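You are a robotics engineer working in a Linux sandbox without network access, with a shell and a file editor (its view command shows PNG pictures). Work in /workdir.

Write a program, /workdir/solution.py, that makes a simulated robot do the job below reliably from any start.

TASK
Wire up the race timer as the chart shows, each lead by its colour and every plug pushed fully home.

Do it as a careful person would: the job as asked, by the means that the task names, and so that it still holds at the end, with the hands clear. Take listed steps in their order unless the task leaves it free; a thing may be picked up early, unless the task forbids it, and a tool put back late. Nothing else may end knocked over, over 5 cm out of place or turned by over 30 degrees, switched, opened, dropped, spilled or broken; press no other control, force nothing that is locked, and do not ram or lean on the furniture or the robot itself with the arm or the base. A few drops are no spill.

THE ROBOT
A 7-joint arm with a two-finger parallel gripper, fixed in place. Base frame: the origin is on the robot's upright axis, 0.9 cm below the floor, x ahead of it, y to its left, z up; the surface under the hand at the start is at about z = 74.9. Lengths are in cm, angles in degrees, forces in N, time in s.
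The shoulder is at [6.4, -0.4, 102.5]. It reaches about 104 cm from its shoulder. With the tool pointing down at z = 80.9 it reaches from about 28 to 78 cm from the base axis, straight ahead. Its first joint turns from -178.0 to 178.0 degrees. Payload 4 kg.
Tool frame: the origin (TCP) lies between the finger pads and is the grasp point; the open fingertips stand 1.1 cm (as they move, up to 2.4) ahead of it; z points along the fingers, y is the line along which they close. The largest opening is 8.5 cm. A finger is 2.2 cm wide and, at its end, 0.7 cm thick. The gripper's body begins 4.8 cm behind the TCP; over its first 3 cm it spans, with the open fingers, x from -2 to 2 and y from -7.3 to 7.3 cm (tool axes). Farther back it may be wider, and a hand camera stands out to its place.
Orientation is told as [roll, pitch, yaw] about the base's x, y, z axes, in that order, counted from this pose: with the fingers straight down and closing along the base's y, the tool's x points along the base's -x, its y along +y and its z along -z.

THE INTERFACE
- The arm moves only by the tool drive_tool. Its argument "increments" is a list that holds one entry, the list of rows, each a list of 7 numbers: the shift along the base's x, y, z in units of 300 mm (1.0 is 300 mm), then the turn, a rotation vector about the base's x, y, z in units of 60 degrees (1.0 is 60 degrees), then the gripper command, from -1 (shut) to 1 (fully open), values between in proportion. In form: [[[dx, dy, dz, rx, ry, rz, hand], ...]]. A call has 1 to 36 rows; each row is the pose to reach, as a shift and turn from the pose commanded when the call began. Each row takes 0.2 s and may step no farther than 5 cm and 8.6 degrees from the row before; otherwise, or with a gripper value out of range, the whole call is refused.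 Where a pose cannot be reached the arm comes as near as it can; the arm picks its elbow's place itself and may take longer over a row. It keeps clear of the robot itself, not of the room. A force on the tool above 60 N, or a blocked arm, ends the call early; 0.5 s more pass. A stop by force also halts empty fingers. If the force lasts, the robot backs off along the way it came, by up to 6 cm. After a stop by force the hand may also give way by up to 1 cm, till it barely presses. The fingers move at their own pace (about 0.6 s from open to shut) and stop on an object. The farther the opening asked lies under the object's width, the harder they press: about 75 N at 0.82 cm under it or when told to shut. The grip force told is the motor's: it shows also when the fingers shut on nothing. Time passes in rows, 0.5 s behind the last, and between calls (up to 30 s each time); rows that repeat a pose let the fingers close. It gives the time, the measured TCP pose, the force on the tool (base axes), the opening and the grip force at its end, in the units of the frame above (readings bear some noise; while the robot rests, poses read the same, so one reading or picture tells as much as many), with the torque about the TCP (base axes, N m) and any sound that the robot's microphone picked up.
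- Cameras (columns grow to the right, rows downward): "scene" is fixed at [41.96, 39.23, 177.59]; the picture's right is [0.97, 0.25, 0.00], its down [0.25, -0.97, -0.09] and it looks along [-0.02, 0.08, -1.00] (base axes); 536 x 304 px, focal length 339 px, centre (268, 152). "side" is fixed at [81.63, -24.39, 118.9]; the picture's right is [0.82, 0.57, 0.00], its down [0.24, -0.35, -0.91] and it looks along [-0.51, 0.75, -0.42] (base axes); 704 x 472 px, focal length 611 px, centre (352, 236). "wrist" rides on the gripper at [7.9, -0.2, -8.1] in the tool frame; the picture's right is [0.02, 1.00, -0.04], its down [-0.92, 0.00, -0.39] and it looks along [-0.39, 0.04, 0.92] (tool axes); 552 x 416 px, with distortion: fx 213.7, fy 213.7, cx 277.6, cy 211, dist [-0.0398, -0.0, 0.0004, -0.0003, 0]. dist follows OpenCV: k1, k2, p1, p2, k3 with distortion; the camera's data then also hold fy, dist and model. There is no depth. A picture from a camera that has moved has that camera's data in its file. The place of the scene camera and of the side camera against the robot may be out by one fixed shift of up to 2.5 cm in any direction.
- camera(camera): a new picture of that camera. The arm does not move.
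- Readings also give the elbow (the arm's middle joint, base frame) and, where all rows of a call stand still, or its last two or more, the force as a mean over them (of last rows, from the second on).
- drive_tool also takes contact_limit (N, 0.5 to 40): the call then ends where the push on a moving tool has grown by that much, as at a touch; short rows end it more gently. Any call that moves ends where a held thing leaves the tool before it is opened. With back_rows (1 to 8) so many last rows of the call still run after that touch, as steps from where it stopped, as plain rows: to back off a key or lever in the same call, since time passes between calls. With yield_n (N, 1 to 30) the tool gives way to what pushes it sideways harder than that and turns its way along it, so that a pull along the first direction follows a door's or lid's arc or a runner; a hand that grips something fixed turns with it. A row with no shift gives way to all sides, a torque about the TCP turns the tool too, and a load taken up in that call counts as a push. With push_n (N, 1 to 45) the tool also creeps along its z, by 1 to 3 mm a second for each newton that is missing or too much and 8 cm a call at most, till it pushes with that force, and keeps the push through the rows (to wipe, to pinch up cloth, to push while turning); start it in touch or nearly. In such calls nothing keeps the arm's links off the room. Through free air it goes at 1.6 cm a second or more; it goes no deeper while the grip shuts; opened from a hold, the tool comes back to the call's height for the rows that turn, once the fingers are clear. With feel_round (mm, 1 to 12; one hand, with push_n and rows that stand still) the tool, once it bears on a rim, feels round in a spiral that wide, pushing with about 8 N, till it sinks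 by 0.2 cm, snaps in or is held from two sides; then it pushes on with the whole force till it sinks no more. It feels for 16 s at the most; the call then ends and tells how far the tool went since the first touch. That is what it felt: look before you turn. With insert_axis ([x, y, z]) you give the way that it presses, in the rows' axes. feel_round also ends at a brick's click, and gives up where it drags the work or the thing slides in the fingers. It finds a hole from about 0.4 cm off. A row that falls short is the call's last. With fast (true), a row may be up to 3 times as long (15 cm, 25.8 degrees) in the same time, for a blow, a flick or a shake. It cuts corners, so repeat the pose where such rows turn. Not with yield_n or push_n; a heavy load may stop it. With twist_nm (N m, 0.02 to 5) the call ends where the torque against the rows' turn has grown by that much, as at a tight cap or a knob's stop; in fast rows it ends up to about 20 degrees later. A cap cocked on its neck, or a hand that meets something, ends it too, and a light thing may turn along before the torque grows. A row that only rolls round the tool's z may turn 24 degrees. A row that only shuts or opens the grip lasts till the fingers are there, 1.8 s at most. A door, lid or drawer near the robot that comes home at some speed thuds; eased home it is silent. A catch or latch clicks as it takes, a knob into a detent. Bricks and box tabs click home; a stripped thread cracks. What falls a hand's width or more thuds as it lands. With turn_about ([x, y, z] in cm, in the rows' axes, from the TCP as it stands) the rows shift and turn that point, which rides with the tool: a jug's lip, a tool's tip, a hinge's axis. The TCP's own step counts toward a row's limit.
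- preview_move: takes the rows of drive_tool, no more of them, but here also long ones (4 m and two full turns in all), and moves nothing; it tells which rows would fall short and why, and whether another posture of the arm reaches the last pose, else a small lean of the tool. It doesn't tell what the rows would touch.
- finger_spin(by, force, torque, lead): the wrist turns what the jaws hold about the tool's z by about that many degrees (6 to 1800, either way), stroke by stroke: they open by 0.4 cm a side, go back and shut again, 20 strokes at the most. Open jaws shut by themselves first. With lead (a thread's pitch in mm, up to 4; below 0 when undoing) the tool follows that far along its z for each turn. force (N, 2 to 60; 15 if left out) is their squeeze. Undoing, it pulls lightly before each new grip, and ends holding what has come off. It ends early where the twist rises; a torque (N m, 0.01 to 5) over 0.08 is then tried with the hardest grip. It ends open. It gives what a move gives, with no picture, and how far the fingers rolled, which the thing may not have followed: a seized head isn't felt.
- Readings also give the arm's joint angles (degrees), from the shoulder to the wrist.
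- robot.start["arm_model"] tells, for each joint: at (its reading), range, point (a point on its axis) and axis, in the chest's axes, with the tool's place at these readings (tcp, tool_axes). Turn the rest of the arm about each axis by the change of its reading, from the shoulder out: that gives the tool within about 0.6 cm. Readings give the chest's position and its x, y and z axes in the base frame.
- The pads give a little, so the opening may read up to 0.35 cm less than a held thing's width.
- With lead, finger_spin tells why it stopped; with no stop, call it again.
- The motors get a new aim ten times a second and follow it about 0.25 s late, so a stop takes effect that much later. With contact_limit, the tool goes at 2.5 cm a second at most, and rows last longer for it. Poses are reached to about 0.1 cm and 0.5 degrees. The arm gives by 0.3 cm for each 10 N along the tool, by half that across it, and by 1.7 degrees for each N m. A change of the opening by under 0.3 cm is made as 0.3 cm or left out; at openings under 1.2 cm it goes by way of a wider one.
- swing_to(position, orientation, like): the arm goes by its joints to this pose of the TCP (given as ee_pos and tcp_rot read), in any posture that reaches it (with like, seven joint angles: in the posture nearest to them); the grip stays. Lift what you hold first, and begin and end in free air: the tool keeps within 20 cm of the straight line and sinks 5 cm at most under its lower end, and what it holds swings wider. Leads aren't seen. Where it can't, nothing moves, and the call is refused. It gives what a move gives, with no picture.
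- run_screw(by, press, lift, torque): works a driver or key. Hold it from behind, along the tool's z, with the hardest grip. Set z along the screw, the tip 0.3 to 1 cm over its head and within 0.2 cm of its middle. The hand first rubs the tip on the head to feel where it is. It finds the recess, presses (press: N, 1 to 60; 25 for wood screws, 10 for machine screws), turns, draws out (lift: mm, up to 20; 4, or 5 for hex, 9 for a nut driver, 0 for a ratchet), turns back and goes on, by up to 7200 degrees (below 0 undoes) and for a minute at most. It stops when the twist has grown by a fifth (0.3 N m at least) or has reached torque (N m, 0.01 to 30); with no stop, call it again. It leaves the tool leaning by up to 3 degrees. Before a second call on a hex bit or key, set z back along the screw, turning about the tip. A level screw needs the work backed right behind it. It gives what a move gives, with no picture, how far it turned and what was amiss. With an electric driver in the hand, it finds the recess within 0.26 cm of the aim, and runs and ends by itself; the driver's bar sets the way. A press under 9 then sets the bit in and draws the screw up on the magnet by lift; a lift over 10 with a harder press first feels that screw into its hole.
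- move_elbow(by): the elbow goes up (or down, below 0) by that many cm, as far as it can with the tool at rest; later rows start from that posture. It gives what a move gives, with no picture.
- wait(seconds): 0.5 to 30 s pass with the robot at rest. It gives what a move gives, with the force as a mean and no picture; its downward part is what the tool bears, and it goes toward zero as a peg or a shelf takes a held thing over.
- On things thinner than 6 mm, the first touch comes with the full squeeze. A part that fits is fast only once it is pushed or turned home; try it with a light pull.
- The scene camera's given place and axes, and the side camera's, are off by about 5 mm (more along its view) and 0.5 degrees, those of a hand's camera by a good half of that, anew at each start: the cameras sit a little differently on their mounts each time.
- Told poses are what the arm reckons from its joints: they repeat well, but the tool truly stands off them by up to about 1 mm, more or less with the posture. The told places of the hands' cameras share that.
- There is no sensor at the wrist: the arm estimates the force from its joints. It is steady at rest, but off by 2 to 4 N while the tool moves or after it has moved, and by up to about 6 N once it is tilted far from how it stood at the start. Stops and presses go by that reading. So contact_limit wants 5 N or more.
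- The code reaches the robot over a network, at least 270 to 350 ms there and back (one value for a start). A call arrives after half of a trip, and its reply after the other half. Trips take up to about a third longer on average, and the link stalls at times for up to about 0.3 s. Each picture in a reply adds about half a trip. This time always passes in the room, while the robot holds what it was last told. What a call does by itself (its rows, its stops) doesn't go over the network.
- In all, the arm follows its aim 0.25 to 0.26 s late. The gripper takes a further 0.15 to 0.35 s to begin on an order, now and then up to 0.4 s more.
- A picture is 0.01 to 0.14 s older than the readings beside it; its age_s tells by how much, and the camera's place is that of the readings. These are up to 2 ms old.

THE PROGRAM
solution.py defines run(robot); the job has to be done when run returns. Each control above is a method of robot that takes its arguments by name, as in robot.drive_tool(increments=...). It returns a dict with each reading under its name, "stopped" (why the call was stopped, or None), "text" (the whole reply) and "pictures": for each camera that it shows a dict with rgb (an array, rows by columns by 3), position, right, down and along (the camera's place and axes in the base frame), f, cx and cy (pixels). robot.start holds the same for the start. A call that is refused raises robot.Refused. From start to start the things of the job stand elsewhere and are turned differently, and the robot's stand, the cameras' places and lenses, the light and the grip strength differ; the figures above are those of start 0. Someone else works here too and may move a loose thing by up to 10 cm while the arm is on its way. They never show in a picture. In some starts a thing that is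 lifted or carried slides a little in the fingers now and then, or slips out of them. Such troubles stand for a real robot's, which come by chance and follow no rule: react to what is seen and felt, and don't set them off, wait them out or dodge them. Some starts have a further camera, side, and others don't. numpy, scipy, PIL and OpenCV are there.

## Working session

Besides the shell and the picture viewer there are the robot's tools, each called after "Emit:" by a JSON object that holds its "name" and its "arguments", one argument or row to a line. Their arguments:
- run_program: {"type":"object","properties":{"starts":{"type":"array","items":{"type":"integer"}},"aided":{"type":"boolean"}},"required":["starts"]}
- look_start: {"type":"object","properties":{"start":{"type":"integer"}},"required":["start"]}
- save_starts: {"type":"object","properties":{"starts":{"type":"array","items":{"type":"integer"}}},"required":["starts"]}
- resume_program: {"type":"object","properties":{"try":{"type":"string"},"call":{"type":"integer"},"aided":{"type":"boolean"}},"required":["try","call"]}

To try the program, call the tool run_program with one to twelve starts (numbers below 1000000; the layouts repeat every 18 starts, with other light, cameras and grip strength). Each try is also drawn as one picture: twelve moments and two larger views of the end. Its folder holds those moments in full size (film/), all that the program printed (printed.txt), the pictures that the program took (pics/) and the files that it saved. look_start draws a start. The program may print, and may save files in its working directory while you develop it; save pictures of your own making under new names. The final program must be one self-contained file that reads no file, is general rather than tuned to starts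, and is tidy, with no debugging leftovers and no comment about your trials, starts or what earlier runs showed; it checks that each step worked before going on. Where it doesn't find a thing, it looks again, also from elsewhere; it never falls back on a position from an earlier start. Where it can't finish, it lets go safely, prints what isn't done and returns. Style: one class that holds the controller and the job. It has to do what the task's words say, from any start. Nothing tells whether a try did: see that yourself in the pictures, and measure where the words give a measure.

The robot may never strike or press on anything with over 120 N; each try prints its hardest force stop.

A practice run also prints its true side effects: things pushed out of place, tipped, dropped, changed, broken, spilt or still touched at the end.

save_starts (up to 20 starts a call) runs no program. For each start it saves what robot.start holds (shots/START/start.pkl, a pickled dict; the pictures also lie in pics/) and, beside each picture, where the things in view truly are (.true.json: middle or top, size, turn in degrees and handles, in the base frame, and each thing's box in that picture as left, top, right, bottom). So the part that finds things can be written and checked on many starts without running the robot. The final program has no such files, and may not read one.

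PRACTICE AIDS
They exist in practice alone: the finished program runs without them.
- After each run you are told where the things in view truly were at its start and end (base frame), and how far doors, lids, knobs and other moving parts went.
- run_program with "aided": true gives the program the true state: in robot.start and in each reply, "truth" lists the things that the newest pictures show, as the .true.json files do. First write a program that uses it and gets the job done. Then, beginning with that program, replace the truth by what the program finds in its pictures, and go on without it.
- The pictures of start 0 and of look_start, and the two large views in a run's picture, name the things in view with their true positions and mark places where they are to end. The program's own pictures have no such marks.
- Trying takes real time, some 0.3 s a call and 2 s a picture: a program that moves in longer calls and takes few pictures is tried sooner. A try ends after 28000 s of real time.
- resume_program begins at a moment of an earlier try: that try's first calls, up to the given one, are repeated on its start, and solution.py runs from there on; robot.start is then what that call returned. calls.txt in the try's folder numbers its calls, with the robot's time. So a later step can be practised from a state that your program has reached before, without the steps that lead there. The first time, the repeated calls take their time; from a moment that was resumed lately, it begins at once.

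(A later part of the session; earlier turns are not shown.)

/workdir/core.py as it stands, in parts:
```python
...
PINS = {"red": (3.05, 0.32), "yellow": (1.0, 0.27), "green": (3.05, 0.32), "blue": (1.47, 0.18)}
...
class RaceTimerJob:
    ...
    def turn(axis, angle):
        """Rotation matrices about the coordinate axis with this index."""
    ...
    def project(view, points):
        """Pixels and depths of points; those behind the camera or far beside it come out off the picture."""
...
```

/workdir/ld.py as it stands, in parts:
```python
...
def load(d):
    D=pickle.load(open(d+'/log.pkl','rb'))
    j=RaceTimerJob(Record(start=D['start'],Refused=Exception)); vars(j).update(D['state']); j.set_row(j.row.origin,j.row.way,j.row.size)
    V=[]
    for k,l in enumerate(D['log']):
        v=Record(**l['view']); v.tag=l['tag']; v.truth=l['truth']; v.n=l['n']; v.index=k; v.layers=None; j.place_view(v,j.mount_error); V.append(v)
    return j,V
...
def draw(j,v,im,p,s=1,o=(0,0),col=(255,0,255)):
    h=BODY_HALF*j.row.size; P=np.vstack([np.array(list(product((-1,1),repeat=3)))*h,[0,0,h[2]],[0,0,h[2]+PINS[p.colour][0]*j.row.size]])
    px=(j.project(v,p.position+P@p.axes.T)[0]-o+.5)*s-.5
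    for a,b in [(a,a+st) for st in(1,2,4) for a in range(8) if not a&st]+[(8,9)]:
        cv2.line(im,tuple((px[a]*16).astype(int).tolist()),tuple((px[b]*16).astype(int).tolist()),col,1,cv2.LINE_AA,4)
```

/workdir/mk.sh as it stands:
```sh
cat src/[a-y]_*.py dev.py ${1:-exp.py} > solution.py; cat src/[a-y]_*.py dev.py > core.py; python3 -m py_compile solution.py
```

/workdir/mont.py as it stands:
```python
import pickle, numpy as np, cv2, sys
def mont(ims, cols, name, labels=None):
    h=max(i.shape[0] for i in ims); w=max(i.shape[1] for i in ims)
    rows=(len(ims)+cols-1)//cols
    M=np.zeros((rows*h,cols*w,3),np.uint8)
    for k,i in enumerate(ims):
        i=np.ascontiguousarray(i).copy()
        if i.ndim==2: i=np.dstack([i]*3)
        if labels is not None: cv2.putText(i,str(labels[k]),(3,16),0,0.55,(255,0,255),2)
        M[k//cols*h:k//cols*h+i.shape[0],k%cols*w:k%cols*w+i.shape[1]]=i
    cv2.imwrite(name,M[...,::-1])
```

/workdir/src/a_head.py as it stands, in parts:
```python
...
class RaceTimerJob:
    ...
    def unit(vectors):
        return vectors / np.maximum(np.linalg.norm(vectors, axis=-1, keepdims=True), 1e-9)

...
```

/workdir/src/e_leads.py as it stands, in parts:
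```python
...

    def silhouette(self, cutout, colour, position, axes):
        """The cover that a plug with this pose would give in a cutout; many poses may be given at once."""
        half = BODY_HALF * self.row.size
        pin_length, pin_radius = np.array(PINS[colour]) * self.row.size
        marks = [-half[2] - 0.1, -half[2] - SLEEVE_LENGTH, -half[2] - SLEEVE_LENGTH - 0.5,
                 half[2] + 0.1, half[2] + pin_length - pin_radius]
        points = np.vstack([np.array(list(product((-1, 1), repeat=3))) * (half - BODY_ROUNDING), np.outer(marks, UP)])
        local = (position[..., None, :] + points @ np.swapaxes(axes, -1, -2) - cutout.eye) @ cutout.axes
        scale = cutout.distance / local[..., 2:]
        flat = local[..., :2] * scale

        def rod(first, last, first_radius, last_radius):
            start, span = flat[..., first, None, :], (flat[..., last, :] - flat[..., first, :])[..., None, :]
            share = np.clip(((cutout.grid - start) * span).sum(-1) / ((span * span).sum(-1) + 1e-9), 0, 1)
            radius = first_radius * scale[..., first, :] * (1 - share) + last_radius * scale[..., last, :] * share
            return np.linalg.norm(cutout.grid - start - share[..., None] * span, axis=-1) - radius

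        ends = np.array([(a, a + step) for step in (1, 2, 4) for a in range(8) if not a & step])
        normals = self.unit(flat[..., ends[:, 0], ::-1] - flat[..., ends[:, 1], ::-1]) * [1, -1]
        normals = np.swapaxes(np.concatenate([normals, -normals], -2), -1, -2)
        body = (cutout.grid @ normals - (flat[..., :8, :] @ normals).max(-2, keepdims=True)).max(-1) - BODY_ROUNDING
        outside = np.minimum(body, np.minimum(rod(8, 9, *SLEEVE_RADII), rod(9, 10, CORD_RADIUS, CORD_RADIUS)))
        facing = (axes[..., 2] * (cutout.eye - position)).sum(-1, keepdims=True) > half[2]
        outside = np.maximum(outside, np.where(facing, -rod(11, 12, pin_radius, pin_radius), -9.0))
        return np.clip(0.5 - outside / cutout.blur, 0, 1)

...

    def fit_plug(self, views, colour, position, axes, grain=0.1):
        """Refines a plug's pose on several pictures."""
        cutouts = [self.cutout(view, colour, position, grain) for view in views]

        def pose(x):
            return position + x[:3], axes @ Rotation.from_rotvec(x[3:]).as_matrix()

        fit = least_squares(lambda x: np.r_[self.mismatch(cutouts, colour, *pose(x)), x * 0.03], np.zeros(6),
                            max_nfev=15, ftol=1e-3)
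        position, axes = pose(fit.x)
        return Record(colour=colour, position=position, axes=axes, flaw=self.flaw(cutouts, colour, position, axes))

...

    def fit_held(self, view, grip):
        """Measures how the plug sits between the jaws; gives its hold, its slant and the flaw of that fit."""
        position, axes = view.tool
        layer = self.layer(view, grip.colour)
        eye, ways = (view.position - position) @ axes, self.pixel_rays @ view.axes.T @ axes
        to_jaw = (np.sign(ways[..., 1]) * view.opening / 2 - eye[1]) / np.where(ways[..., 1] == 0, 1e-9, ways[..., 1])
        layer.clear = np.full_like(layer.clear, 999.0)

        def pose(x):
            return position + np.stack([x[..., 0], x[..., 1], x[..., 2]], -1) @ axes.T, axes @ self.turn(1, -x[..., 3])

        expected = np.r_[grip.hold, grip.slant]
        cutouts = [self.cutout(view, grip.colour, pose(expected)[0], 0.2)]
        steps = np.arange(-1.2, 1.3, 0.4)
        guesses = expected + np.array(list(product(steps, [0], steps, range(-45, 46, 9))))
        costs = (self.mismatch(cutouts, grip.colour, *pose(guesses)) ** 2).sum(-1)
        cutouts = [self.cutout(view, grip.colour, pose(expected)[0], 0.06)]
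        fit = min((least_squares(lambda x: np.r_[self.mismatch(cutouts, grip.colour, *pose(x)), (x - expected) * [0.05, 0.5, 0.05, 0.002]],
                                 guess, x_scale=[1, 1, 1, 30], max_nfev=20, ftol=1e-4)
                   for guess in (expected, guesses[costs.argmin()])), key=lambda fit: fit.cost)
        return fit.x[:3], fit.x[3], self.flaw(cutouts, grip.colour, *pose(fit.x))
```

```bash
cd /workdir && export OMP_NUM_THREADS=1 OPENBLAS_NUM_THREADS=1 && python3 - <<'EOF'
import re
s=open('src/e_leads.py').read()
s=s.replace('''    def silhouette(self, cutout, colour, position, axes):
        """The cover that a plug with this pose would give in a cutout; many poses may be given at once."""''','''    def outline(self, cutout, colour, position, axes):
        """How far each point of a cutout lies outside a plug with this pose; many poses may be given at once."""''')
a=s.index("        outside = np.maximum(outside, np.where(facing"); b=s.index("    def fit_plug")
s=s[:a]+'''        return np.maximum(outside, np.where(facing, -rod(11, 12, pin_radius, pin_radius), -9.0))

    def mismatch(self, cutouts, colour, position, axes, reach=np.inf):
        """The cover that a plug would give less what is seen; colour farther than reach from it doesn't count."""
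        parts = []
        for cutout in cutouts:
            outside = self.outline(cutout, colour, position, axes)
            expected = np.clip(0.5 - outside / cutout.blur, 0, 1)
            parts.append((expected - cutout.cover) * np.clip(1 - outside / reach, 0, 1) * cutout.weight)
        return np.concatenate(parts, -1)

    def flaw(self, cutouts, colour, position, axes):
        """How badly a plug's pose fits: the colour that is lacking on it or found beside it, as a share of its area."""
        wrong, area = 0.1, 1e-6
        for cutout in cutouts:
            outside = self.outline(cutout, colour, position, axes)
            expected = np.clip(0.5 - outside / cutout.blur, 0, 1)
            wrong += np.abs(expected - cutout.cover)[outside < 0.5].sum() * cutout.weight ** 2
            area += expected.sum() * cutout.weight ** 2
        return wrong / area

'''+s[b:]
a=s.index("    def fit_held")
s=s[:a]+'''    def fit_held(self, view, grip):
        """Measures how the plug sits between the jaws; gives its hold, its slant and the flaw of that fit."""
        position, axes = view.tool
        layer = self.layer(view, grip.colour)
        layer.clear = np.full_like(layer.clear, 999.0)
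        expected = np.r_[grip.hold, grip.slant]

        def pose(x):
            return position + x[..., :3] @ axes.T, axes @ self.turn(1, -x[..., 3])

        def misfit(x, cutouts):
            return np.concatenate([self.mismatch(cutouts, grip.colour, *pose(x), reach=REACH),
                                   (x - expected) * PRIOR], -1)

        coarse, fine = ([self.cutout(view, grip.colour, pose(expected)[0], grain)] for grain in (0.15, 0.06))
        guesses = expected + np.array(list(product(np.arange(-1.5, 1.6, 0.25), [0], (-0.5, 0, 0.5), range(-30, 31, 10))))
        guess = guesses[(misfit(guesses, coarse) ** 2).sum(-1).argmin()]
        fit = min((least_squares(misfit, x, x_scale=[1, 1, 1, 30], max_nfev=20, ftol=1e-4, args=[fine])
                   for x in (expected, guess)), key=lambda fit: fit.cost)
        return fit.x[:3], fit.x[3], self.flaw(fine, grip.colour, *pose(fit.x))

'''
open('src/e_leads.py','w').write(s)
EOF
./mk.sh; cat > t15.py <<'EOF'
from ld import *
import core
core.REACH=float(sys.argv[1]); core.PRIOR=eval(sys.argv[2])
ims=[];lab=[];E=[]
for d in sorted(glob.glob('runs/009_*')):
    j,V=load(d); D=pickle.load(open(d+'/log.pkl','rb'))['log']
    for v,l in zip(V,D):
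        if v.tag!='held': continue
        g=l['grip']; t0=time.time(); h,s,f=j.fit_held(v,g); p,a=v.tool
        off=(PINS[g.colour][0]-0.9)/2*j.row.size
        T=[(np.array(t['centre'])-p)@a for t in v.truth if t['name']==g.colour+' plug']; T=min(T,key=np.linalg.norm)-j.turn(1,-g.slant)[:,2]*off
        L=(1.5+PINS[g.colour][0])*j.row.size; R=j.turn(1,-g.slant)
        tip=(h+j.turn(1,-s)[:,2]*L-g.hold-R[:,2]*L)@R
        if len(sys.argv)>3: print(d[-7:],v.index,g.colour,g.slant,'ds %.1f'%(s-g.slant),'dh',(h-g.hold)@R,'true',(T-g.hold)@R,'tip',tip,'flaw %.2f'%f,'%.1fs'%(time.time()-t0))
        E.append([s-g.slant,*((h-T)@R),tip[0]-((T-g.hold)@R)[0]])
        c=j.project(v,p+a@g.hold)[0].astype(int)-45; im=cv2.resize(v.rgb[c[1]:c[1]+90,c[0]+15:c[0]+75],None,fx=4,fy=4,interpolation=cv2.INTER_CUBIC)
        draw(j,v,im,Record(colour=g.colour,position=p+a@h,axes=a@j.turn(1,-s)),4,c+[15,0]); ims.append(im); lab.append('%s %d %d>%.0f'%(d[-2:],v.index,g.slant,s))
E=np.array(E); print('median',np.median(E,0),'mad',np.median(np.abs(E-np.median(E,0)),0),'max',np.abs(E).max(0))
mont(ims[:36],9,'v/a.png',lab)
EOF
python3 t15.py 0.4 "[0.1,0.5,0.1,0.003]" v
```

```text
_start0 14 yellow 83.0 ds -0.7 dh [-0.02  0.03 -0.01] true [ 0.    0.04 -0.11] tip [ 0.01  0.03 -0.01] flaw 0.16 0.6s
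_start0 26 yellow 40.0 ds -1.5 dh [-0.03  0.05  0.62] true [0.04 0.01 0.02] tip [0.03 0.05 0.62] flaw 0.42 0.5s
_start0 45 green 83.0 ds 2.5 dh [0.21 0.04 0.22] true [ 0.04  0.04 -0.03] tip [0.01 0.04 0.21] flaw 0.14 0.6s
_start0 58 green 78.0 ds -0.3 dh [ 0.14 -0.05  0.41] true [-0.01 -0.03  0.03] tip [ 0.16 -0.05  0.41] flaw 0.15 0.6s
_start0 78 green 83.0 ds -0.0 dh [0.34 0.01 0.27] true [ 0.08  0.01 -0.01] tip [0.34 0.01 0.27] flaw 0.15 0.7s
_start0 89 blue 72.0 ds -1.6 dh [0.13 0.01 0.34] true [-0.1   0.08 -0.03] tip [0.21 0.01 0.34] flaw 0.16 0.6s
_start0 101 blue 65.0 ds -21.3 dh [ 0.05 -0.01  1.14] true [0.1  0.07 0.13] tip [ 1.13 -0.01  0.94] flaw 0.50 0.6s
_start0 114 blue 30.0 ds -2.6 dh [-0.33 -0.02  1.59] true [0.02 0.04 0.07] tip [-0.19 -0.02  1.59] flaw 0.30 0.5s
_start0 125 red 83.0 ds -2.4 dh [ 0.03 -0.02 -0.02] true [ 0.08  0.08 -0.1 ] tip [ 0.22 -0.02 -0.03] flaw 0.15 0.6s
_start0 136 red 72.0 ds -2.9 dh [-0.01  0.04 -0.09] true [-0.01  0.06 -0.1 ] tip [ 0.22  0.04 -0.09] flaw 0.16 0.5s
start10 14 yellow 78.0 ds 1.3 dh [ 0.47 -0.15  0.59] true [-0.03 -0.    0.01] tip [ 0.41 -0.15  0.59] flaw 0.18 0.7s
start10 27 yellow 58.0 ds -10.0 dh [ 0.86 -0.03  1.33] true [0.73 0.05 0.42] tip [ 1.27 -0.03  1.3 ] flaw 0.58 0.6s
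start10 55 blue 78.0 ds 3.5 dh [ 0.59 -0.12  0.73] true [ 0.03 -0.1  -0.03] tip [ 0.42 -0.12  0.72] flaw 0.20 0.7s
start10 67 blue 65.0 ds 0.2 dh [ 0.26 -0.07  0.54] true [ 0.04 -0.05 -0.09] tip [ 0.26 -0.07  0.54] flaw 0.28 0.6s
start10 99 red 78.0 ds -1.1 dh [ 0.21 -0.07  0.18] true [ 0.05 -0.05 -0.16] tip [ 0.29 -0.07  0.18] flaw 0.15 0.7s
start10 157 green 65.0 ds -1.6 dh [ 0.09 -0.07  0.04] true [ 0.09 -0.08 -0.28] tip [ 0.21 -0.07  0.04] flaw 0.17 0.5s
start10 168 green 78.0 ds 0.6 dh [ 0.48 -0.04  0.56] true [-0.01  0.04 -0.  ] tip [ 0.43 -0.04  0.56] flaw 0.16 0.7s
start14 14 yellow 72.0 ds -0.3 dh [ 0.34 -0.07  0.4 ] true [ 0.1   0.01 -0.07] tip [ 0.35 -0.07  0.4 ] flaw 0.17 0.6s
start14 28 yellow 65.0 ds 0.0 dh [ 0.07 -0.09  0.32] true [-0.05  0.    0.07] tip [ 0.07 -0.09  0.32] flaw 0.25 0.8s
start14 49 green 72.0 ds -1.0 dh [ 0.47 -0.06  0.48] true [-0.02 -0.   -0.01] tip [ 0.55 -0.06  0.48] flaw 0.15 0.7s
start14 62 green 72.0 ds -2.6 dh [ 0.36 -0.04  0.47] true [-0.02  0.04 -0.01] tip [ 0.56 -0.04  0.47] flaw 0.16 0.7s
start14 87 blue 78.0 ds -2.1 dh [ 0.16 -0.1   0.13] true [-0.03 -0.05 -0.07] tip [ 0.27 -0.1   0.13] flaw 0.16 0.7s
start14 125 red 72.0 ds -3.0 dh [ 0.11 -0.09  0.06] true [-0.02 -0.06  0.02] tip [ 0.35 -0.09  0.05] flaw 0.16 0.6s
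start14 139 red 78.0 ds -1.4 dh [ 0.22 -0.07  0.21] true [ 0.05 -0.    0.04] tip [ 0.33 -0.07  0.21] flaw 0.16 0.6s
start14 154 red 78.0 ds 0.6 dh [ 0.17 -0.05  0.19] true [-0.05 -0.02 -0.01] tip [ 0.12 -0.05  0.19] flaw 0.16 0.6s
start14 169 red 78.0 ds -4.6 dh [ 0.07 -0.08  0.06] true [-0.05 -0.02 -0.01] tip [ 0.45 -0.08  0.05] flaw 0.15 0.7s
start14 181 red 78.0 ds 4.1 dh [ 0.27 -0.06  0.08] true [-0.02  0.04 -0.01] tip [-0.06 -0.06  0.07] flaw 0.14 0.6s
_start5 20 yellow 65.0 ds 0.5 dh [-0.27 -0.08 -0.31] true [-0.06 -0.04  0.01] tip [-0.29 -0.08 -0.31] flaw 0.17 0.8s
_start5 40 yellow 72.0 ds -1.1 dh [ 0.03 -0.1   0.03] true [-0.03 -0.09  0.14] tip [ 0.08 -0.1   0.03] flaw 0.16 0.6s
_start5 53 yellow 30.0 ds 0.5 dh [-0.1   0.04  1.09] true [ 0.07 -0.02  0.08] tip [-0.11  0.04  1.09] flaw 0.28 0.6s
_start5 66 blue 72.0 ds -32.4 dh [ 0.97 -0.06  2.62] true [0.07 0.02 0.06] tip [ 2.58 -0.06  2.15] flaw 0.46 0.7s
_start5 78 blue 72.0 ds -36.6 dh [ 1.36 -0.08  0.75] true [-0.09  0.05  0.17] tip [ 3.14 -0.08  0.16] flaw 0.42 0.7s
_start5 91 blue 83.0 ds 17.6 dh [ 1.04 -0.07  1.04] true [-0.01  0.02  0.15] tip [ 0.13 -0.07  0.9 ] flaw 0.19 0.7s
_start5 104 blue 58.0 ds -20.1 dh [ 0.68 -0.07  0.68] true [-0.03 -0.03  0.25] tip [ 1.71 -0.07  0.5 ] flaw 0.50 0.6s
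_start5 117 blue 65.0 ds -27.1 dh [ 0.9  -0.07  0.65] true [-0.19  0.01  0.22] tip [ 2.27 -0.07  0.33] flaw 0.48 0.6s
_start5 129 red 72.0 ds -2.6 dh [ 0.07 -0.1   0.09] true [ 0.01  0.05 -0.02] tip [ 0.27 -0.1   0.08] flaw 0.16 0.6s
_start5 140 red 65.0 ds -3.4 dh [-0.03 -0.1  -0.04] true [-0.01 -0.08 -0.07] tip [ 0.25 -0.1  -0.05] flaw 0.18 0.8s
_start5 152 red 40.0 ds -0.3 dh [0.21 0.05 0.84] true [ 0.16 -0.01 -0.05] tip [0.24 0.05 0.84] flaw 0.34 0.6s
_start5 164 red 40.0 ds -0.5 dh [ 0.14 -0.13  0.54] true [ 0.24 -0.06  0.14] tip [ 0.19 -0.13  0.54] flaw 0.28 0.6s
_start5 183 green 72.0 ds -31.9 dh [ 0.24 -0.07  1.64] true [-0.18 -0.02  0.  ] tip [ 2.66 -0.07  0.94] flaw 12.73 0.5s
_start5 196 green 72.0 ds -32.0 dh [ 0.13 -0.08  1.49] true [-0.14 -0.05  0.1 ] tip [ 2.56 -0.08  0.8 ] flaw 12.98 0.5s
_start5 222 green 50.0 ds -2.8 dh [ 0.05 -0.05  0.21] true [ 0.02 -0.02 -0.03] tip [ 0.27 -0.05  0.2 ] flaw 0.19 0.6s
median [-1.41  0.17 -0.04  0.39  0.26] mad [1.51 0.17 0.03 0.23 0.18] max [36.63  1.45  0.15  2.56  3.24]
```

View /workdir/v/a.png

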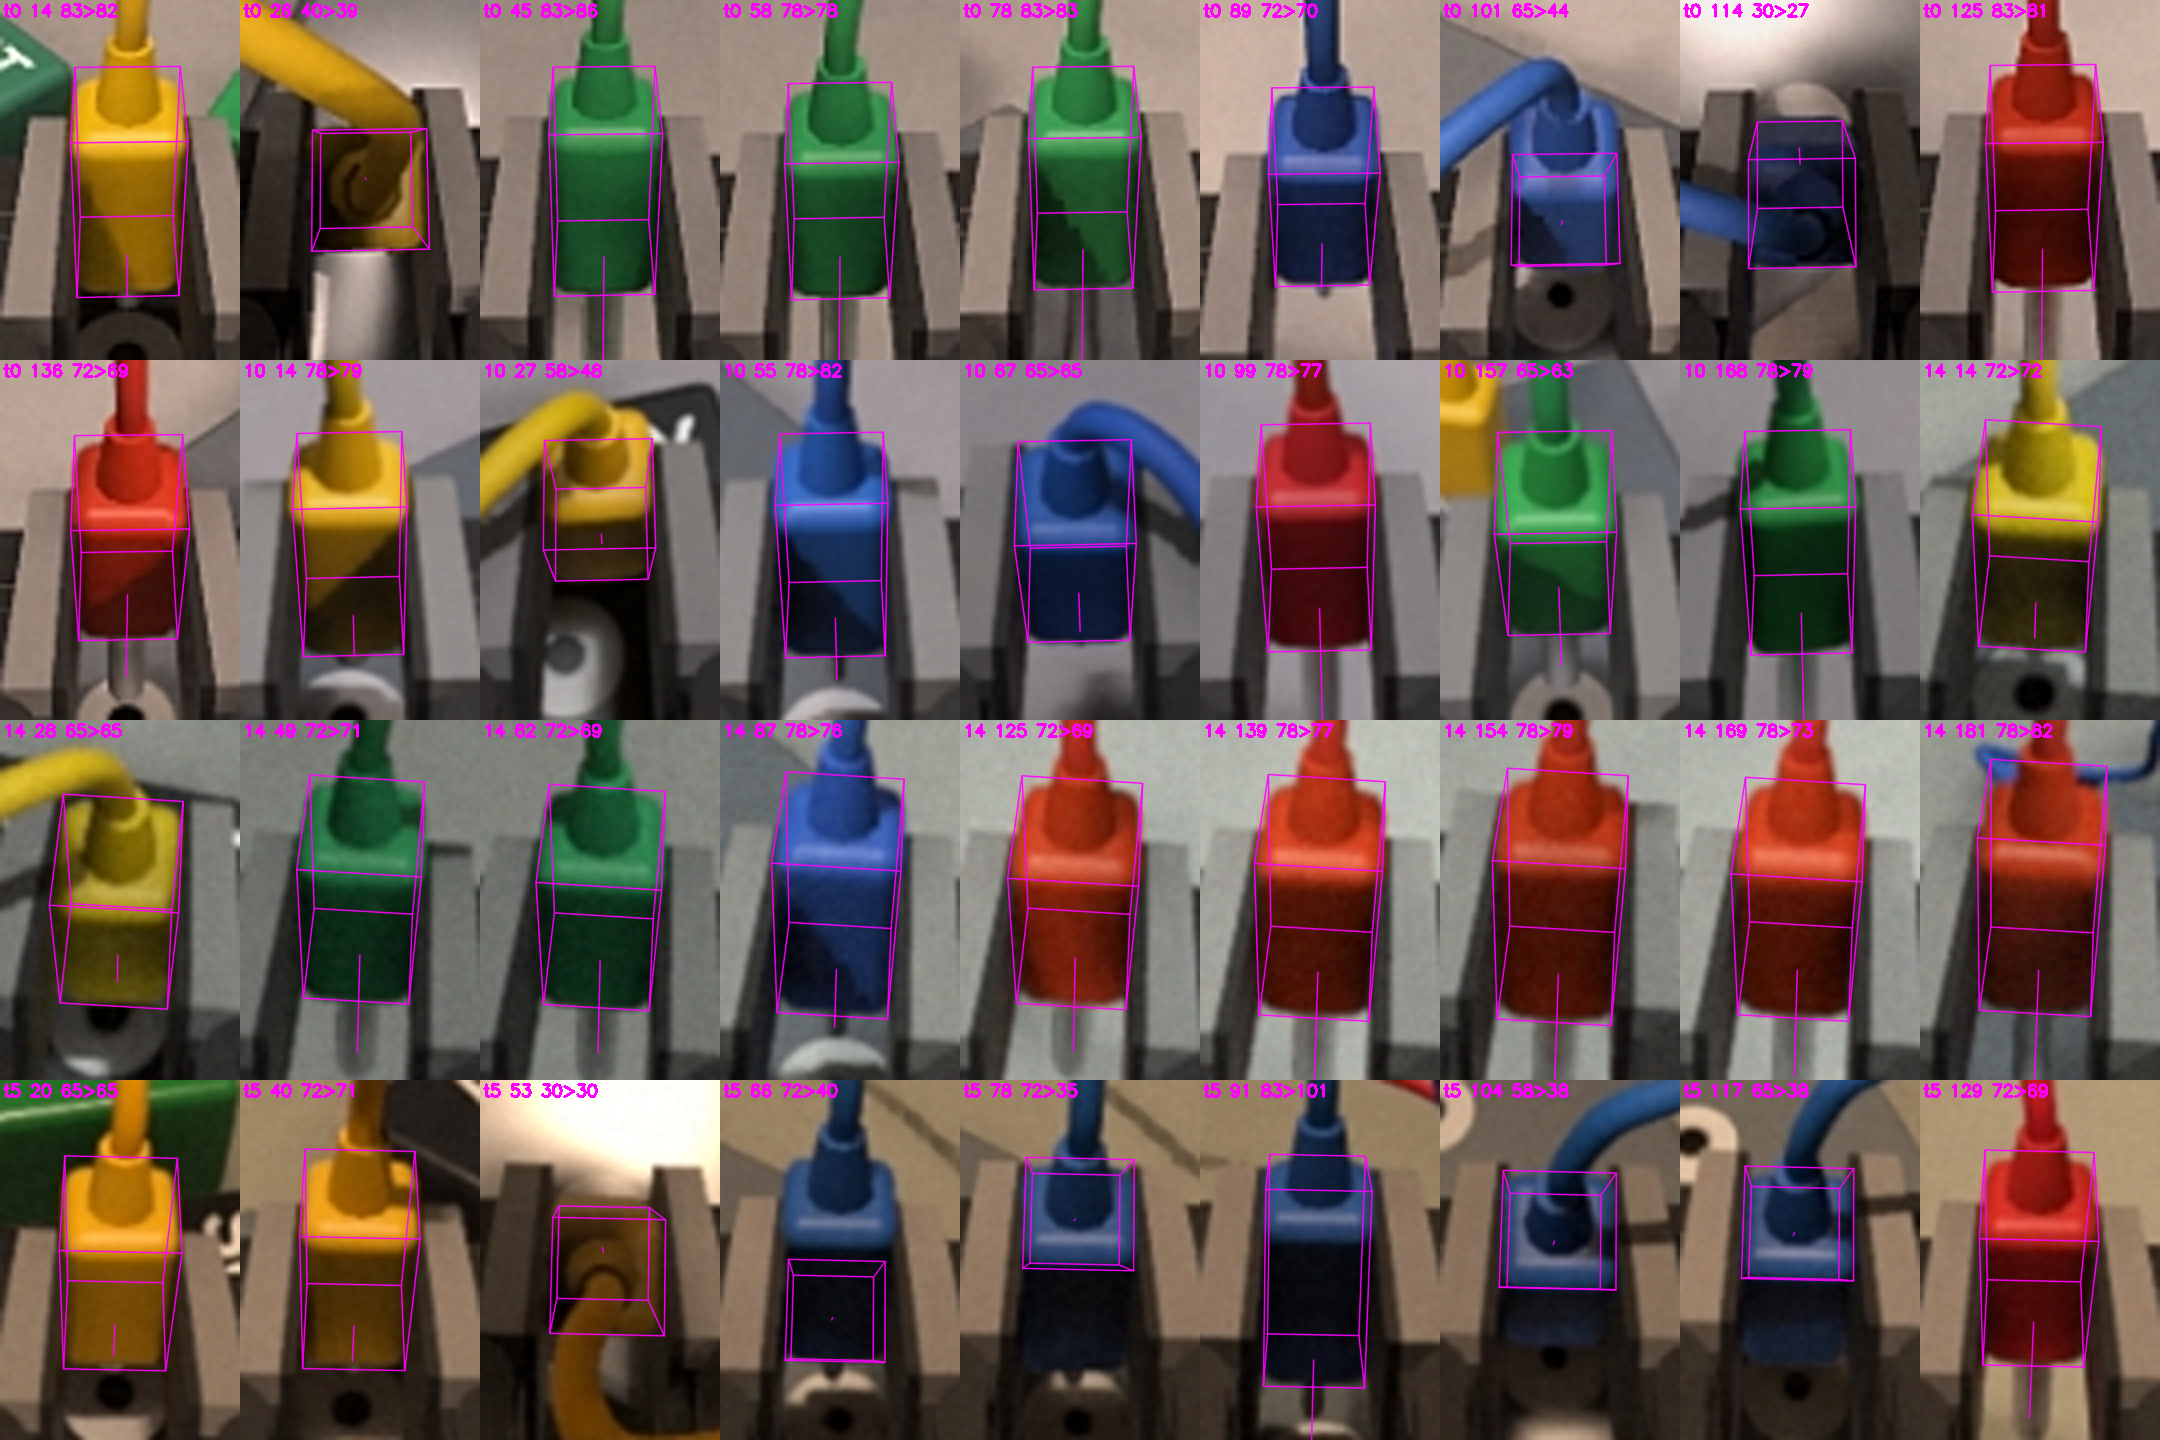

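```bash
cd /workdir && export OMP_NUM_THREADS=1 OPENBLAS_NUM_THREADS=1 && python3 - <<'EOF'
s=open('src/e_leads.py').read()
a=s.index("    def fit_held")
s=s[:a]+'''    def fit_held(self, view, grip):
        """Measures how the plug sits between the jaws, as hold and slant; its distance from the lens doesn't show."""
        position, axes = view.tool
        layer = self.layer(view, grip.colour)
        layer.clear = np.full_like(layer.clear, 999.0)
        layer.cover = np.maximum(layer.cover, ndimage.binary_erosion(layer.faint))
        layer.known = layer.known & ((view.rgb.max(-1) > 45) | (layer.cover > 0.7))
        expected, sight = np.r_[grip.hold, grip.slant], self.unit(grip.hold - self.lens_position)

        def pose(x):
            return position + x[..., :3] @ axes.T, axes @ self.turn(1, -x[..., 3])

        def misfit(x, cutouts):
            return np.concatenate([self.mismatch(cutouts, grip.colour, *pose(x), reach=REACH),
                                   (x - expected) * PRIOR, 3 * (x[..., :3] - grip.hold) @ sight[:, None]], -1)

        coarse, fine = ([self.cutout(view, grip.colour, pose(expected)[0], grain)] for grain in (0.15, 0.06))
        guesses = np.array([expected + np.r_[np.cross(sight, [0, 1, 0]) * shift, turned]
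                            for shift in np.arange(-1.5, 1.6, 0.15) for turned in range(-30, 31, 5)])
        guess = guesses[(misfit(guesses, coarse) ** 2).sum(-1).argmin()]
        fit = min((least_squares(misfit, x, x_scale=[1, 1, 1, 30], max_nfev=20, ftol=1e-4, args=[fine])
                   for x in (expected, guess)), key=lambda fit: fit.cost)
        return fit.x[:3], fit.x[3], self.flaw(fine, grip.colour, *pose(fit.x))

'''
open('src/e_leads.py','w').write(s)
EOF
./mk.sh; sed -i "s/if len(sys.argv)>3: print/if len(sys.argv)>3 and (abs(tip[0])>0.2 or abs(s-g.slant)>4): print/" t15.py; python3 t15.py 0.4 "[0.15,0.5,0.15,0.006]" v;  python3 t15.py 0.7 "[0.15,0.5,0.15,0.01]" v
```

```text
_start0 58 green 78.0 ds -4.1 dh [-0.13 -0.06  0.11] true [-0.01 -0.03  0.03] tip [ 0.2  -0.06  0.1 ] flaw 0.13 0.5s
_start0 78 green 83.0 ds -6.2 dh [ 0.01  0.   -0.01] true [ 0.08  0.01 -0.01] tip [ 0.5   0.   -0.04] flaw 0.13 0.4s
_start0 101 blue 65.0 ds -21.9 dh [-0.36 -0.02  0.2 ] true [0.1  0.07 0.13] tip [ 0.75 -0.02 -0.02] flaw 0.45 0.6s
_start0 125 red 83.0 ds -2.5 dh [ 0.02 -0.01 -0.02] true [ 0.08  0.08 -0.1 ] tip [ 0.22 -0.01 -0.03] flaw 0.13 0.5s
_start0 136 red 72.0 ds -2.6 dh [ 0.03  0.04 -0.02] true [-0.01  0.06 -0.1 ] tip [ 0.23  0.04 -0.03] flaw 0.15 0.6s
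start10 14 yellow 78.0 ds -4.2 dh [-0.04 -0.15  0.04] true [-0.03 -0.    0.01] tip [ 0.13 -0.15  0.03] flaw 0.13 0.6s
start10 27 yellow 58.0 ds -14.7 dh [-0.15 -0.04  0.05] true [0.73 0.05 0.42] tip [ 0.46 -0.04 -0.03] flaw 0.70 0.4s
start10 67 blue 65.0 ds -15.7 dh [-0.24 -0.06  0.12] true [ 0.04 -0.05 -0.09] tip [ 0.52 -0.06  0.01] flaw 0.44 0.4s
start10 99 red 78.0 ds -3.6 dh [ 0.02 -0.07 -0.02] true [ 0.05 -0.05 -0.16] tip [ 0.29 -0.07 -0.03] flaw 0.14 0.5s
start10 168 green 78.0 ds -5.6 dh [-0.02 -0.04  0.02] true [-0.01  0.04 -0.  ] tip [ 0.4  -0.04 -0.  ] flaw 0.13 0.5s
start14 14 yellow 72.0 ds -4.3 dh [ 0.03 -0.06 -0.02] true [ 0.1   0.01 -0.07] tip [ 0.22 -0.06 -0.03] flaw 0.14 0.7s
start14 49 green 72.0 ds -4.6 dh [ 0.07 -0.02 -0.05] true [-0.02 -0.   -0.01] tip [ 0.44 -0.02 -0.07] flaw 0.13 0.5s
start14 62 green 72.0 ds -5.2 dh [ 0.01 -0.01 -0.01] true [-0.02  0.04 -0.01] tip [ 0.43 -0.01 -0.03] flaw 0.13 0.5s
start14 87 blue 78.0 ds -4.0 dh [ 0.02 -0.09 -0.02] true [-0.03 -0.05 -0.07] tip [ 0.23 -0.09 -0.03] flaw 0.14 0.6s
start14 125 red 72.0 ds -3.4 dh [ 0.04 -0.08 -0.03] true [-0.02 -0.06  0.02] tip [ 0.32 -0.08 -0.04] flaw 0.15 0.5s
start14 139 red 78.0 ds -5.0 dh [ 0.01 -0.07 -0.01] true [ 0.05 -0.    0.04] tip [ 0.41 -0.07 -0.03] flaw 0.15 0.8s
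start14 169 red 78.0 ds -4.9 dh [ 0.01 -0.08 -0.01] true [-0.05 -0.02 -0.01] tip [ 0.41 -0.08 -0.03] flaw 0.14 0.6s
_start5 129 red 72.0 ds -4.5 dh [-0.01 -0.1   0.01] true [ 0.01  0.05 -0.02] tip [ 0.35 -0.1  -0.  ] flaw 0.15 0.7s
_start5 140 red 65.0 ds -4.0 dh [-0.01 -0.1   0.01] true [-0.01 -0.08 -0.07] tip [ 0.31 -0.1  -0.01] flaw 0.15 0.6s
_start5 152 red 40.0 ds -1.1 dh [ 0.14 -0.04 -0.01] true [ 0.16 -0.01 -0.05] tip [ 0.23 -0.04 -0.01] flaw 0.23 0.4s
_start5 164 red 40.0 ds -2.6 dh [ 0.12 -0.1  -0.  ] true [ 0.24 -0.06  0.14] tip [ 0.33 -0.1  -0.01] flaw 0.20 0.5s
_start5 183 green 72.0 ds -32.1 dh [-0.59 -0.01  0.44] true [-0.18 -0.02  0.  ] tip [ 1.85 -0.01 -0.26] flaw 26.85 0.5s
_start5 196 green 72.0 ds -32.0 dh [-0.59 -0.01  0.44] true [-0.14 -0.05  0.1 ] tip [ 1.84 -0.01 -0.26] flaw 16.93 0.6s
_start5 222 green 50.0 ds -3.2 dh [-0.02 -0.06  0.  ] true [ 0.02 -0.02 -0.03] tip [ 0.24 -0.06 -0.  ] flaw 0.15 0.5s
median [-3.16 -0.02 -0.04  0.01  0.15] mad [2.02 0.04 0.03 0.06 0.16] max [32.13  0.88  0.16  0.44  2.03]
_start0 58 green 78.0 ds -4.1 dh [-0.13 -0.06  0.11] true [-0.01 -0.03  0.03] tip [ 0.2  -0.06  0.1 ] flaw 0.13 0.5s
_start0 78 green 83.0 ds -4.1 dh [ 0.03 -0.   -0.03] true [ 0.08  0.01 -0.01] tip [ 0.35 -0.   -0.04] flaw 0.12 0.4s
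_start0 101 blue 65.0 ds -4.2 dh [-0.03 -0.02  0.02] true [0.1  0.07 0.13] tip [ 0.19 -0.02  0.01] flaw 0.27 0.6s
_start0 125 red 83.0 ds -2.3 dh [ 0.03 -0.01 -0.03] true [ 0.08  0.08 -0.1 ] tip [ 0.2  -0.01 -0.03] flaw 0.13 0.5s
_start0 136 red 72.0 ds -2.3 dh [ 0.03  0.04 -0.03] true [-0.01  0.06 -0.1 ] tip [ 0.22  0.04 -0.03] flaw 0.15 0.5s
start10 14 yellow 78.0 ds -4.1 dh [-0.04 -0.15  0.04] true [-0.03 -0.    0.01] tip [ 0.13 -0.15  0.03] flaw 0.13 0.7s
start10 27 yellow 58.0 ds -3.3 dh [ 0.5  -0.1  -0.17] true [0.73 0.05 0.42] tip [ 0.63 -0.1  -0.17] flaw 0.21 0.5s
start10 99 red 78.0 ds -3.5 dh [ 0.02 -0.07 -0.02] true [ 0.05 -0.05 -0.16] tip [ 0.29 -0.07 -0.03] flaw 0.14 0.6s
start10 168 green 78.0 ds -4.7 dh [-0.01 -0.04  0.01] true [-0.01  0.04 -0.  ] tip [ 0.34 -0.04 -0.  ] flaw 0.13 0.6s
start14 49 green 72.0 ds -4.4 dh [ 0.08 -0.02 -0.05] true [-0.02 -0.   -0.01] tip [ 0.43 -0.02 -0.07] flaw 0.13 0.4s
start14 62 green 72.0 ds -5.2 dh [ 0.01 -0.01 -0.01] true [-0.02  0.04 -0.01] tip [ 0.43 -0.01 -0.03] flaw 0.13 0.5s
start14 87 blue 78.0 ds -4.0 dh [ 0.02 -0.09 -0.02] true [-0.03 -0.05 -0.07] tip [ 0.23 -0.09 -0.03] flaw 0.14 0.5s
start14 125 red 72.0 ds -3.4 dh [ 0.04 -0.08 -0.03] true [-0.02 -0.06  0.02] tip [ 0.31 -0.08 -0.04] flaw 0.15 0.6s
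start14 139 red 78.0 ds -4.0 dh [ 0.02 -0.06 -0.01] true [ 0.05 -0.    0.04] tip [ 0.33 -0.06 -0.03] flaw 0.14 0.7s
start14 169 red 78.0 ds -4.9 dh [ 0.01 -0.08 -0.01] true [-0.05 -0.02 -0.01] tip [ 0.4  -0.08 -0.03] flaw 0.14 0.7s
_start5 20 yellow 65.0 ds 5.8 dh [-0.01 -0.07 -0.  ] true [-0.06 -0.04  0.01] tip [-0.27 -0.07 -0.01] flaw 0.16 0.6s
_start5 78 blue 72.0 ds -4.3 dh [-0.11 -0.1   0.08] true [-0.09  0.05  0.17] tip [ 0.12 -0.1   0.07] flaw 0.15 0.7s
_start5 129 red 72.0 ds -2.8 dh [ 0.  -0.1 -0. ] true [ 0.01  0.05 -0.02] tip [ 0.23 -0.1  -0.01] flaw 0.14 0.6s
_start5 140 red 65.0 ds -3.9 dh [-0.01 -0.1   0.01] true [-0.01 -0.08 -0.07] tip [ 0.3  -0.1  -0.01] flaw 0.15 0.6s
_start5 164 red 40.0 ds -2.4 dh [ 0.12 -0.1  -0.  ] true [ 0.24 -0.06  0.14] tip [ 0.31 -0.1  -0.01] flaw 0.20 0.5s
_start5 222 green 50.0 ds -3.1 dh [-0.02 -0.06  0.  ] true [ 0.02 -0.02 -0.03] tip [ 0.23 -0.06 -0.  ] flaw 0.15 0.5s
median [-2.59 -0.02 -0.04 -0.    0.1 ] mad [1.58 0.04 0.03 0.06 0.12] max [5.77 0.23 0.16 0.59 0.45]
```

```bash
cd /workdir && export OMP_NUM_THREADS=1 OPENBLAS_NUM_THREADS=1 && sed -i 's/^core.REACH=/core.BODY_ROUNDING=float(os.environ.get("R",0.17)); core.REACH=/' t15.py; (R=0.24 python3 t15.py 0.7 "[0.15,0.5,0.15,0.01]" v | tail -12) & (R=0.3 python3 t15.py 0.7 "[0.15,0.5,0.15,0.01]" > o.txt; ) ; wait; cat o.txt; cat src/d_row.py | sed -n 150,185p
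```

```text
_start0 26 yellow 40.0 ds 3.5 dh [-0.14  0.03  0.  ] true [0.04 0.01 0.02] tip [-0.29  0.03 -0.  ] flaw 0.37 0.4s
_start0 78 green 83.0 ds -2.4 dh [ 0.03  0.   -0.03] true [ 0.08  0.01 -0.01] tip [ 0.22  0.   -0.04] flaw 0.12 0.5s
start10 27 yellow 58.0 ds -3.7 dh [ 0.52 -0.1  -0.18] true [0.73 0.05 0.42] tip [ 0.67 -0.1  -0.18] flaw 0.21 0.5s
start10 168 green 78.0 ds -3.2 dh [-0.01 -0.04  0.01] true [-0.01  0.04 -0.  ] tip [ 0.22 -0.04  0.  ] flaw 0.13 0.6s
start14 49 green 72.0 ds -3.2 dh [ 0.08 -0.02 -0.05] true [-0.02 -0.   -0.01] tip [ 0.33 -0.02 -0.06] flaw 0.13 0.5s
start14 62 green 72.0 ds -3.1 dh [ 0.03 -0.01 -0.02] true [-0.02  0.04 -0.01] tip [ 0.27 -0.01 -0.03] flaw 0.13 0.5s
start14 125 red 72.0 ds -2.2 dh [ 0.04 -0.09 -0.04] true [-0.02 -0.06  0.02] tip [ 0.22 -0.09 -0.04] flaw 0.15 0.6s
_start5 20 yellow 65.0 ds 6.9 dh [-0.02 -0.07  0.  ] true [-0.06 -0.04  0.01] tip [-0.32 -0.07 -0.02] flaw 0.17 0.5s
_start5 164 red 40.0 ds -1.4 dh [ 0.11 -0.11 -0.  ] true [ 0.24 -0.06  0.14] tip [ 0.22 -0.11 -0.  ] flaw 0.20 0.5s
median [-0.97 -0.01 -0.04 -0.01  0.02] mad [1.45 0.05 0.03 0.06 0.08] max [6.89 0.21 0.15 0.6  0.36]
median [-0.23 -0.01 -0.04 -0.01 -0.02] mad [1.37 0.05 0.03 0.06 0.09] max [7.97 0.21 0.16 0.6  0.35]
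            return False
        origin, axes = self.chart_pose(guesses[best])
        self.chart = Record(origin=origin, axes=axes, half_width=CHART_HALF_WIDTH * guesses[best, 3])
        self.wiring = {colour: line[1:] for colour, line in zip(colours, CHART_LINES)}
        return True

    def find_chart(self):
        for aside, tilt, height in ((0, 55, 32), (20, 50, 32), (-20, 50, 32), (0, 42, 40)):
            heading = self.azimuth(self.row.origin + self.row.away * 30 - self.shoulder)
            position = self.shoulder + self.level(heading + aside) * 47
            position[2] = self.bench + height
            joints = self.inverse_near(position, self.leaning(heading - aside, tilt), np.zeros(7))
            if self.travel(joints) and self.read_chart(self.photo()):
                return True
        return False

    def survey(self):
        """Finds the sockets and the chart, and calibrates the hand camera on the sockets."""
        for _ in self.find_row():
            view = self.look_at(self.row.origin, 40, spread=0.2, wish=self.leaning(self.row.heading, 12))
            match = self.match_row(view)
            if match.count >= 5:
                self.set_row(match.middle, match.way * np.sign(match.way @ self.row.way), match.size)
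                break
        else:
            return False
        if not self.find_chart():
            return False
        views = [view]
        for along, turned, tilt in ((20, 55, 5), (22, -20, 40), (14, -65, 10), (-20, -55, 5), (-22, 20, 40), (-14, 65, 10)):
            target = self.row.origin + self.row.way * along
            wish = self.leaning(self.azimuth(target - self.shoulder) + turned, tilt)
            views.append(self.look_at(target, 21, spread=0.3, wish=wish))
            self.adjust_row(views, 1.5)
        return self.adjust_row(views, 0.5)
```

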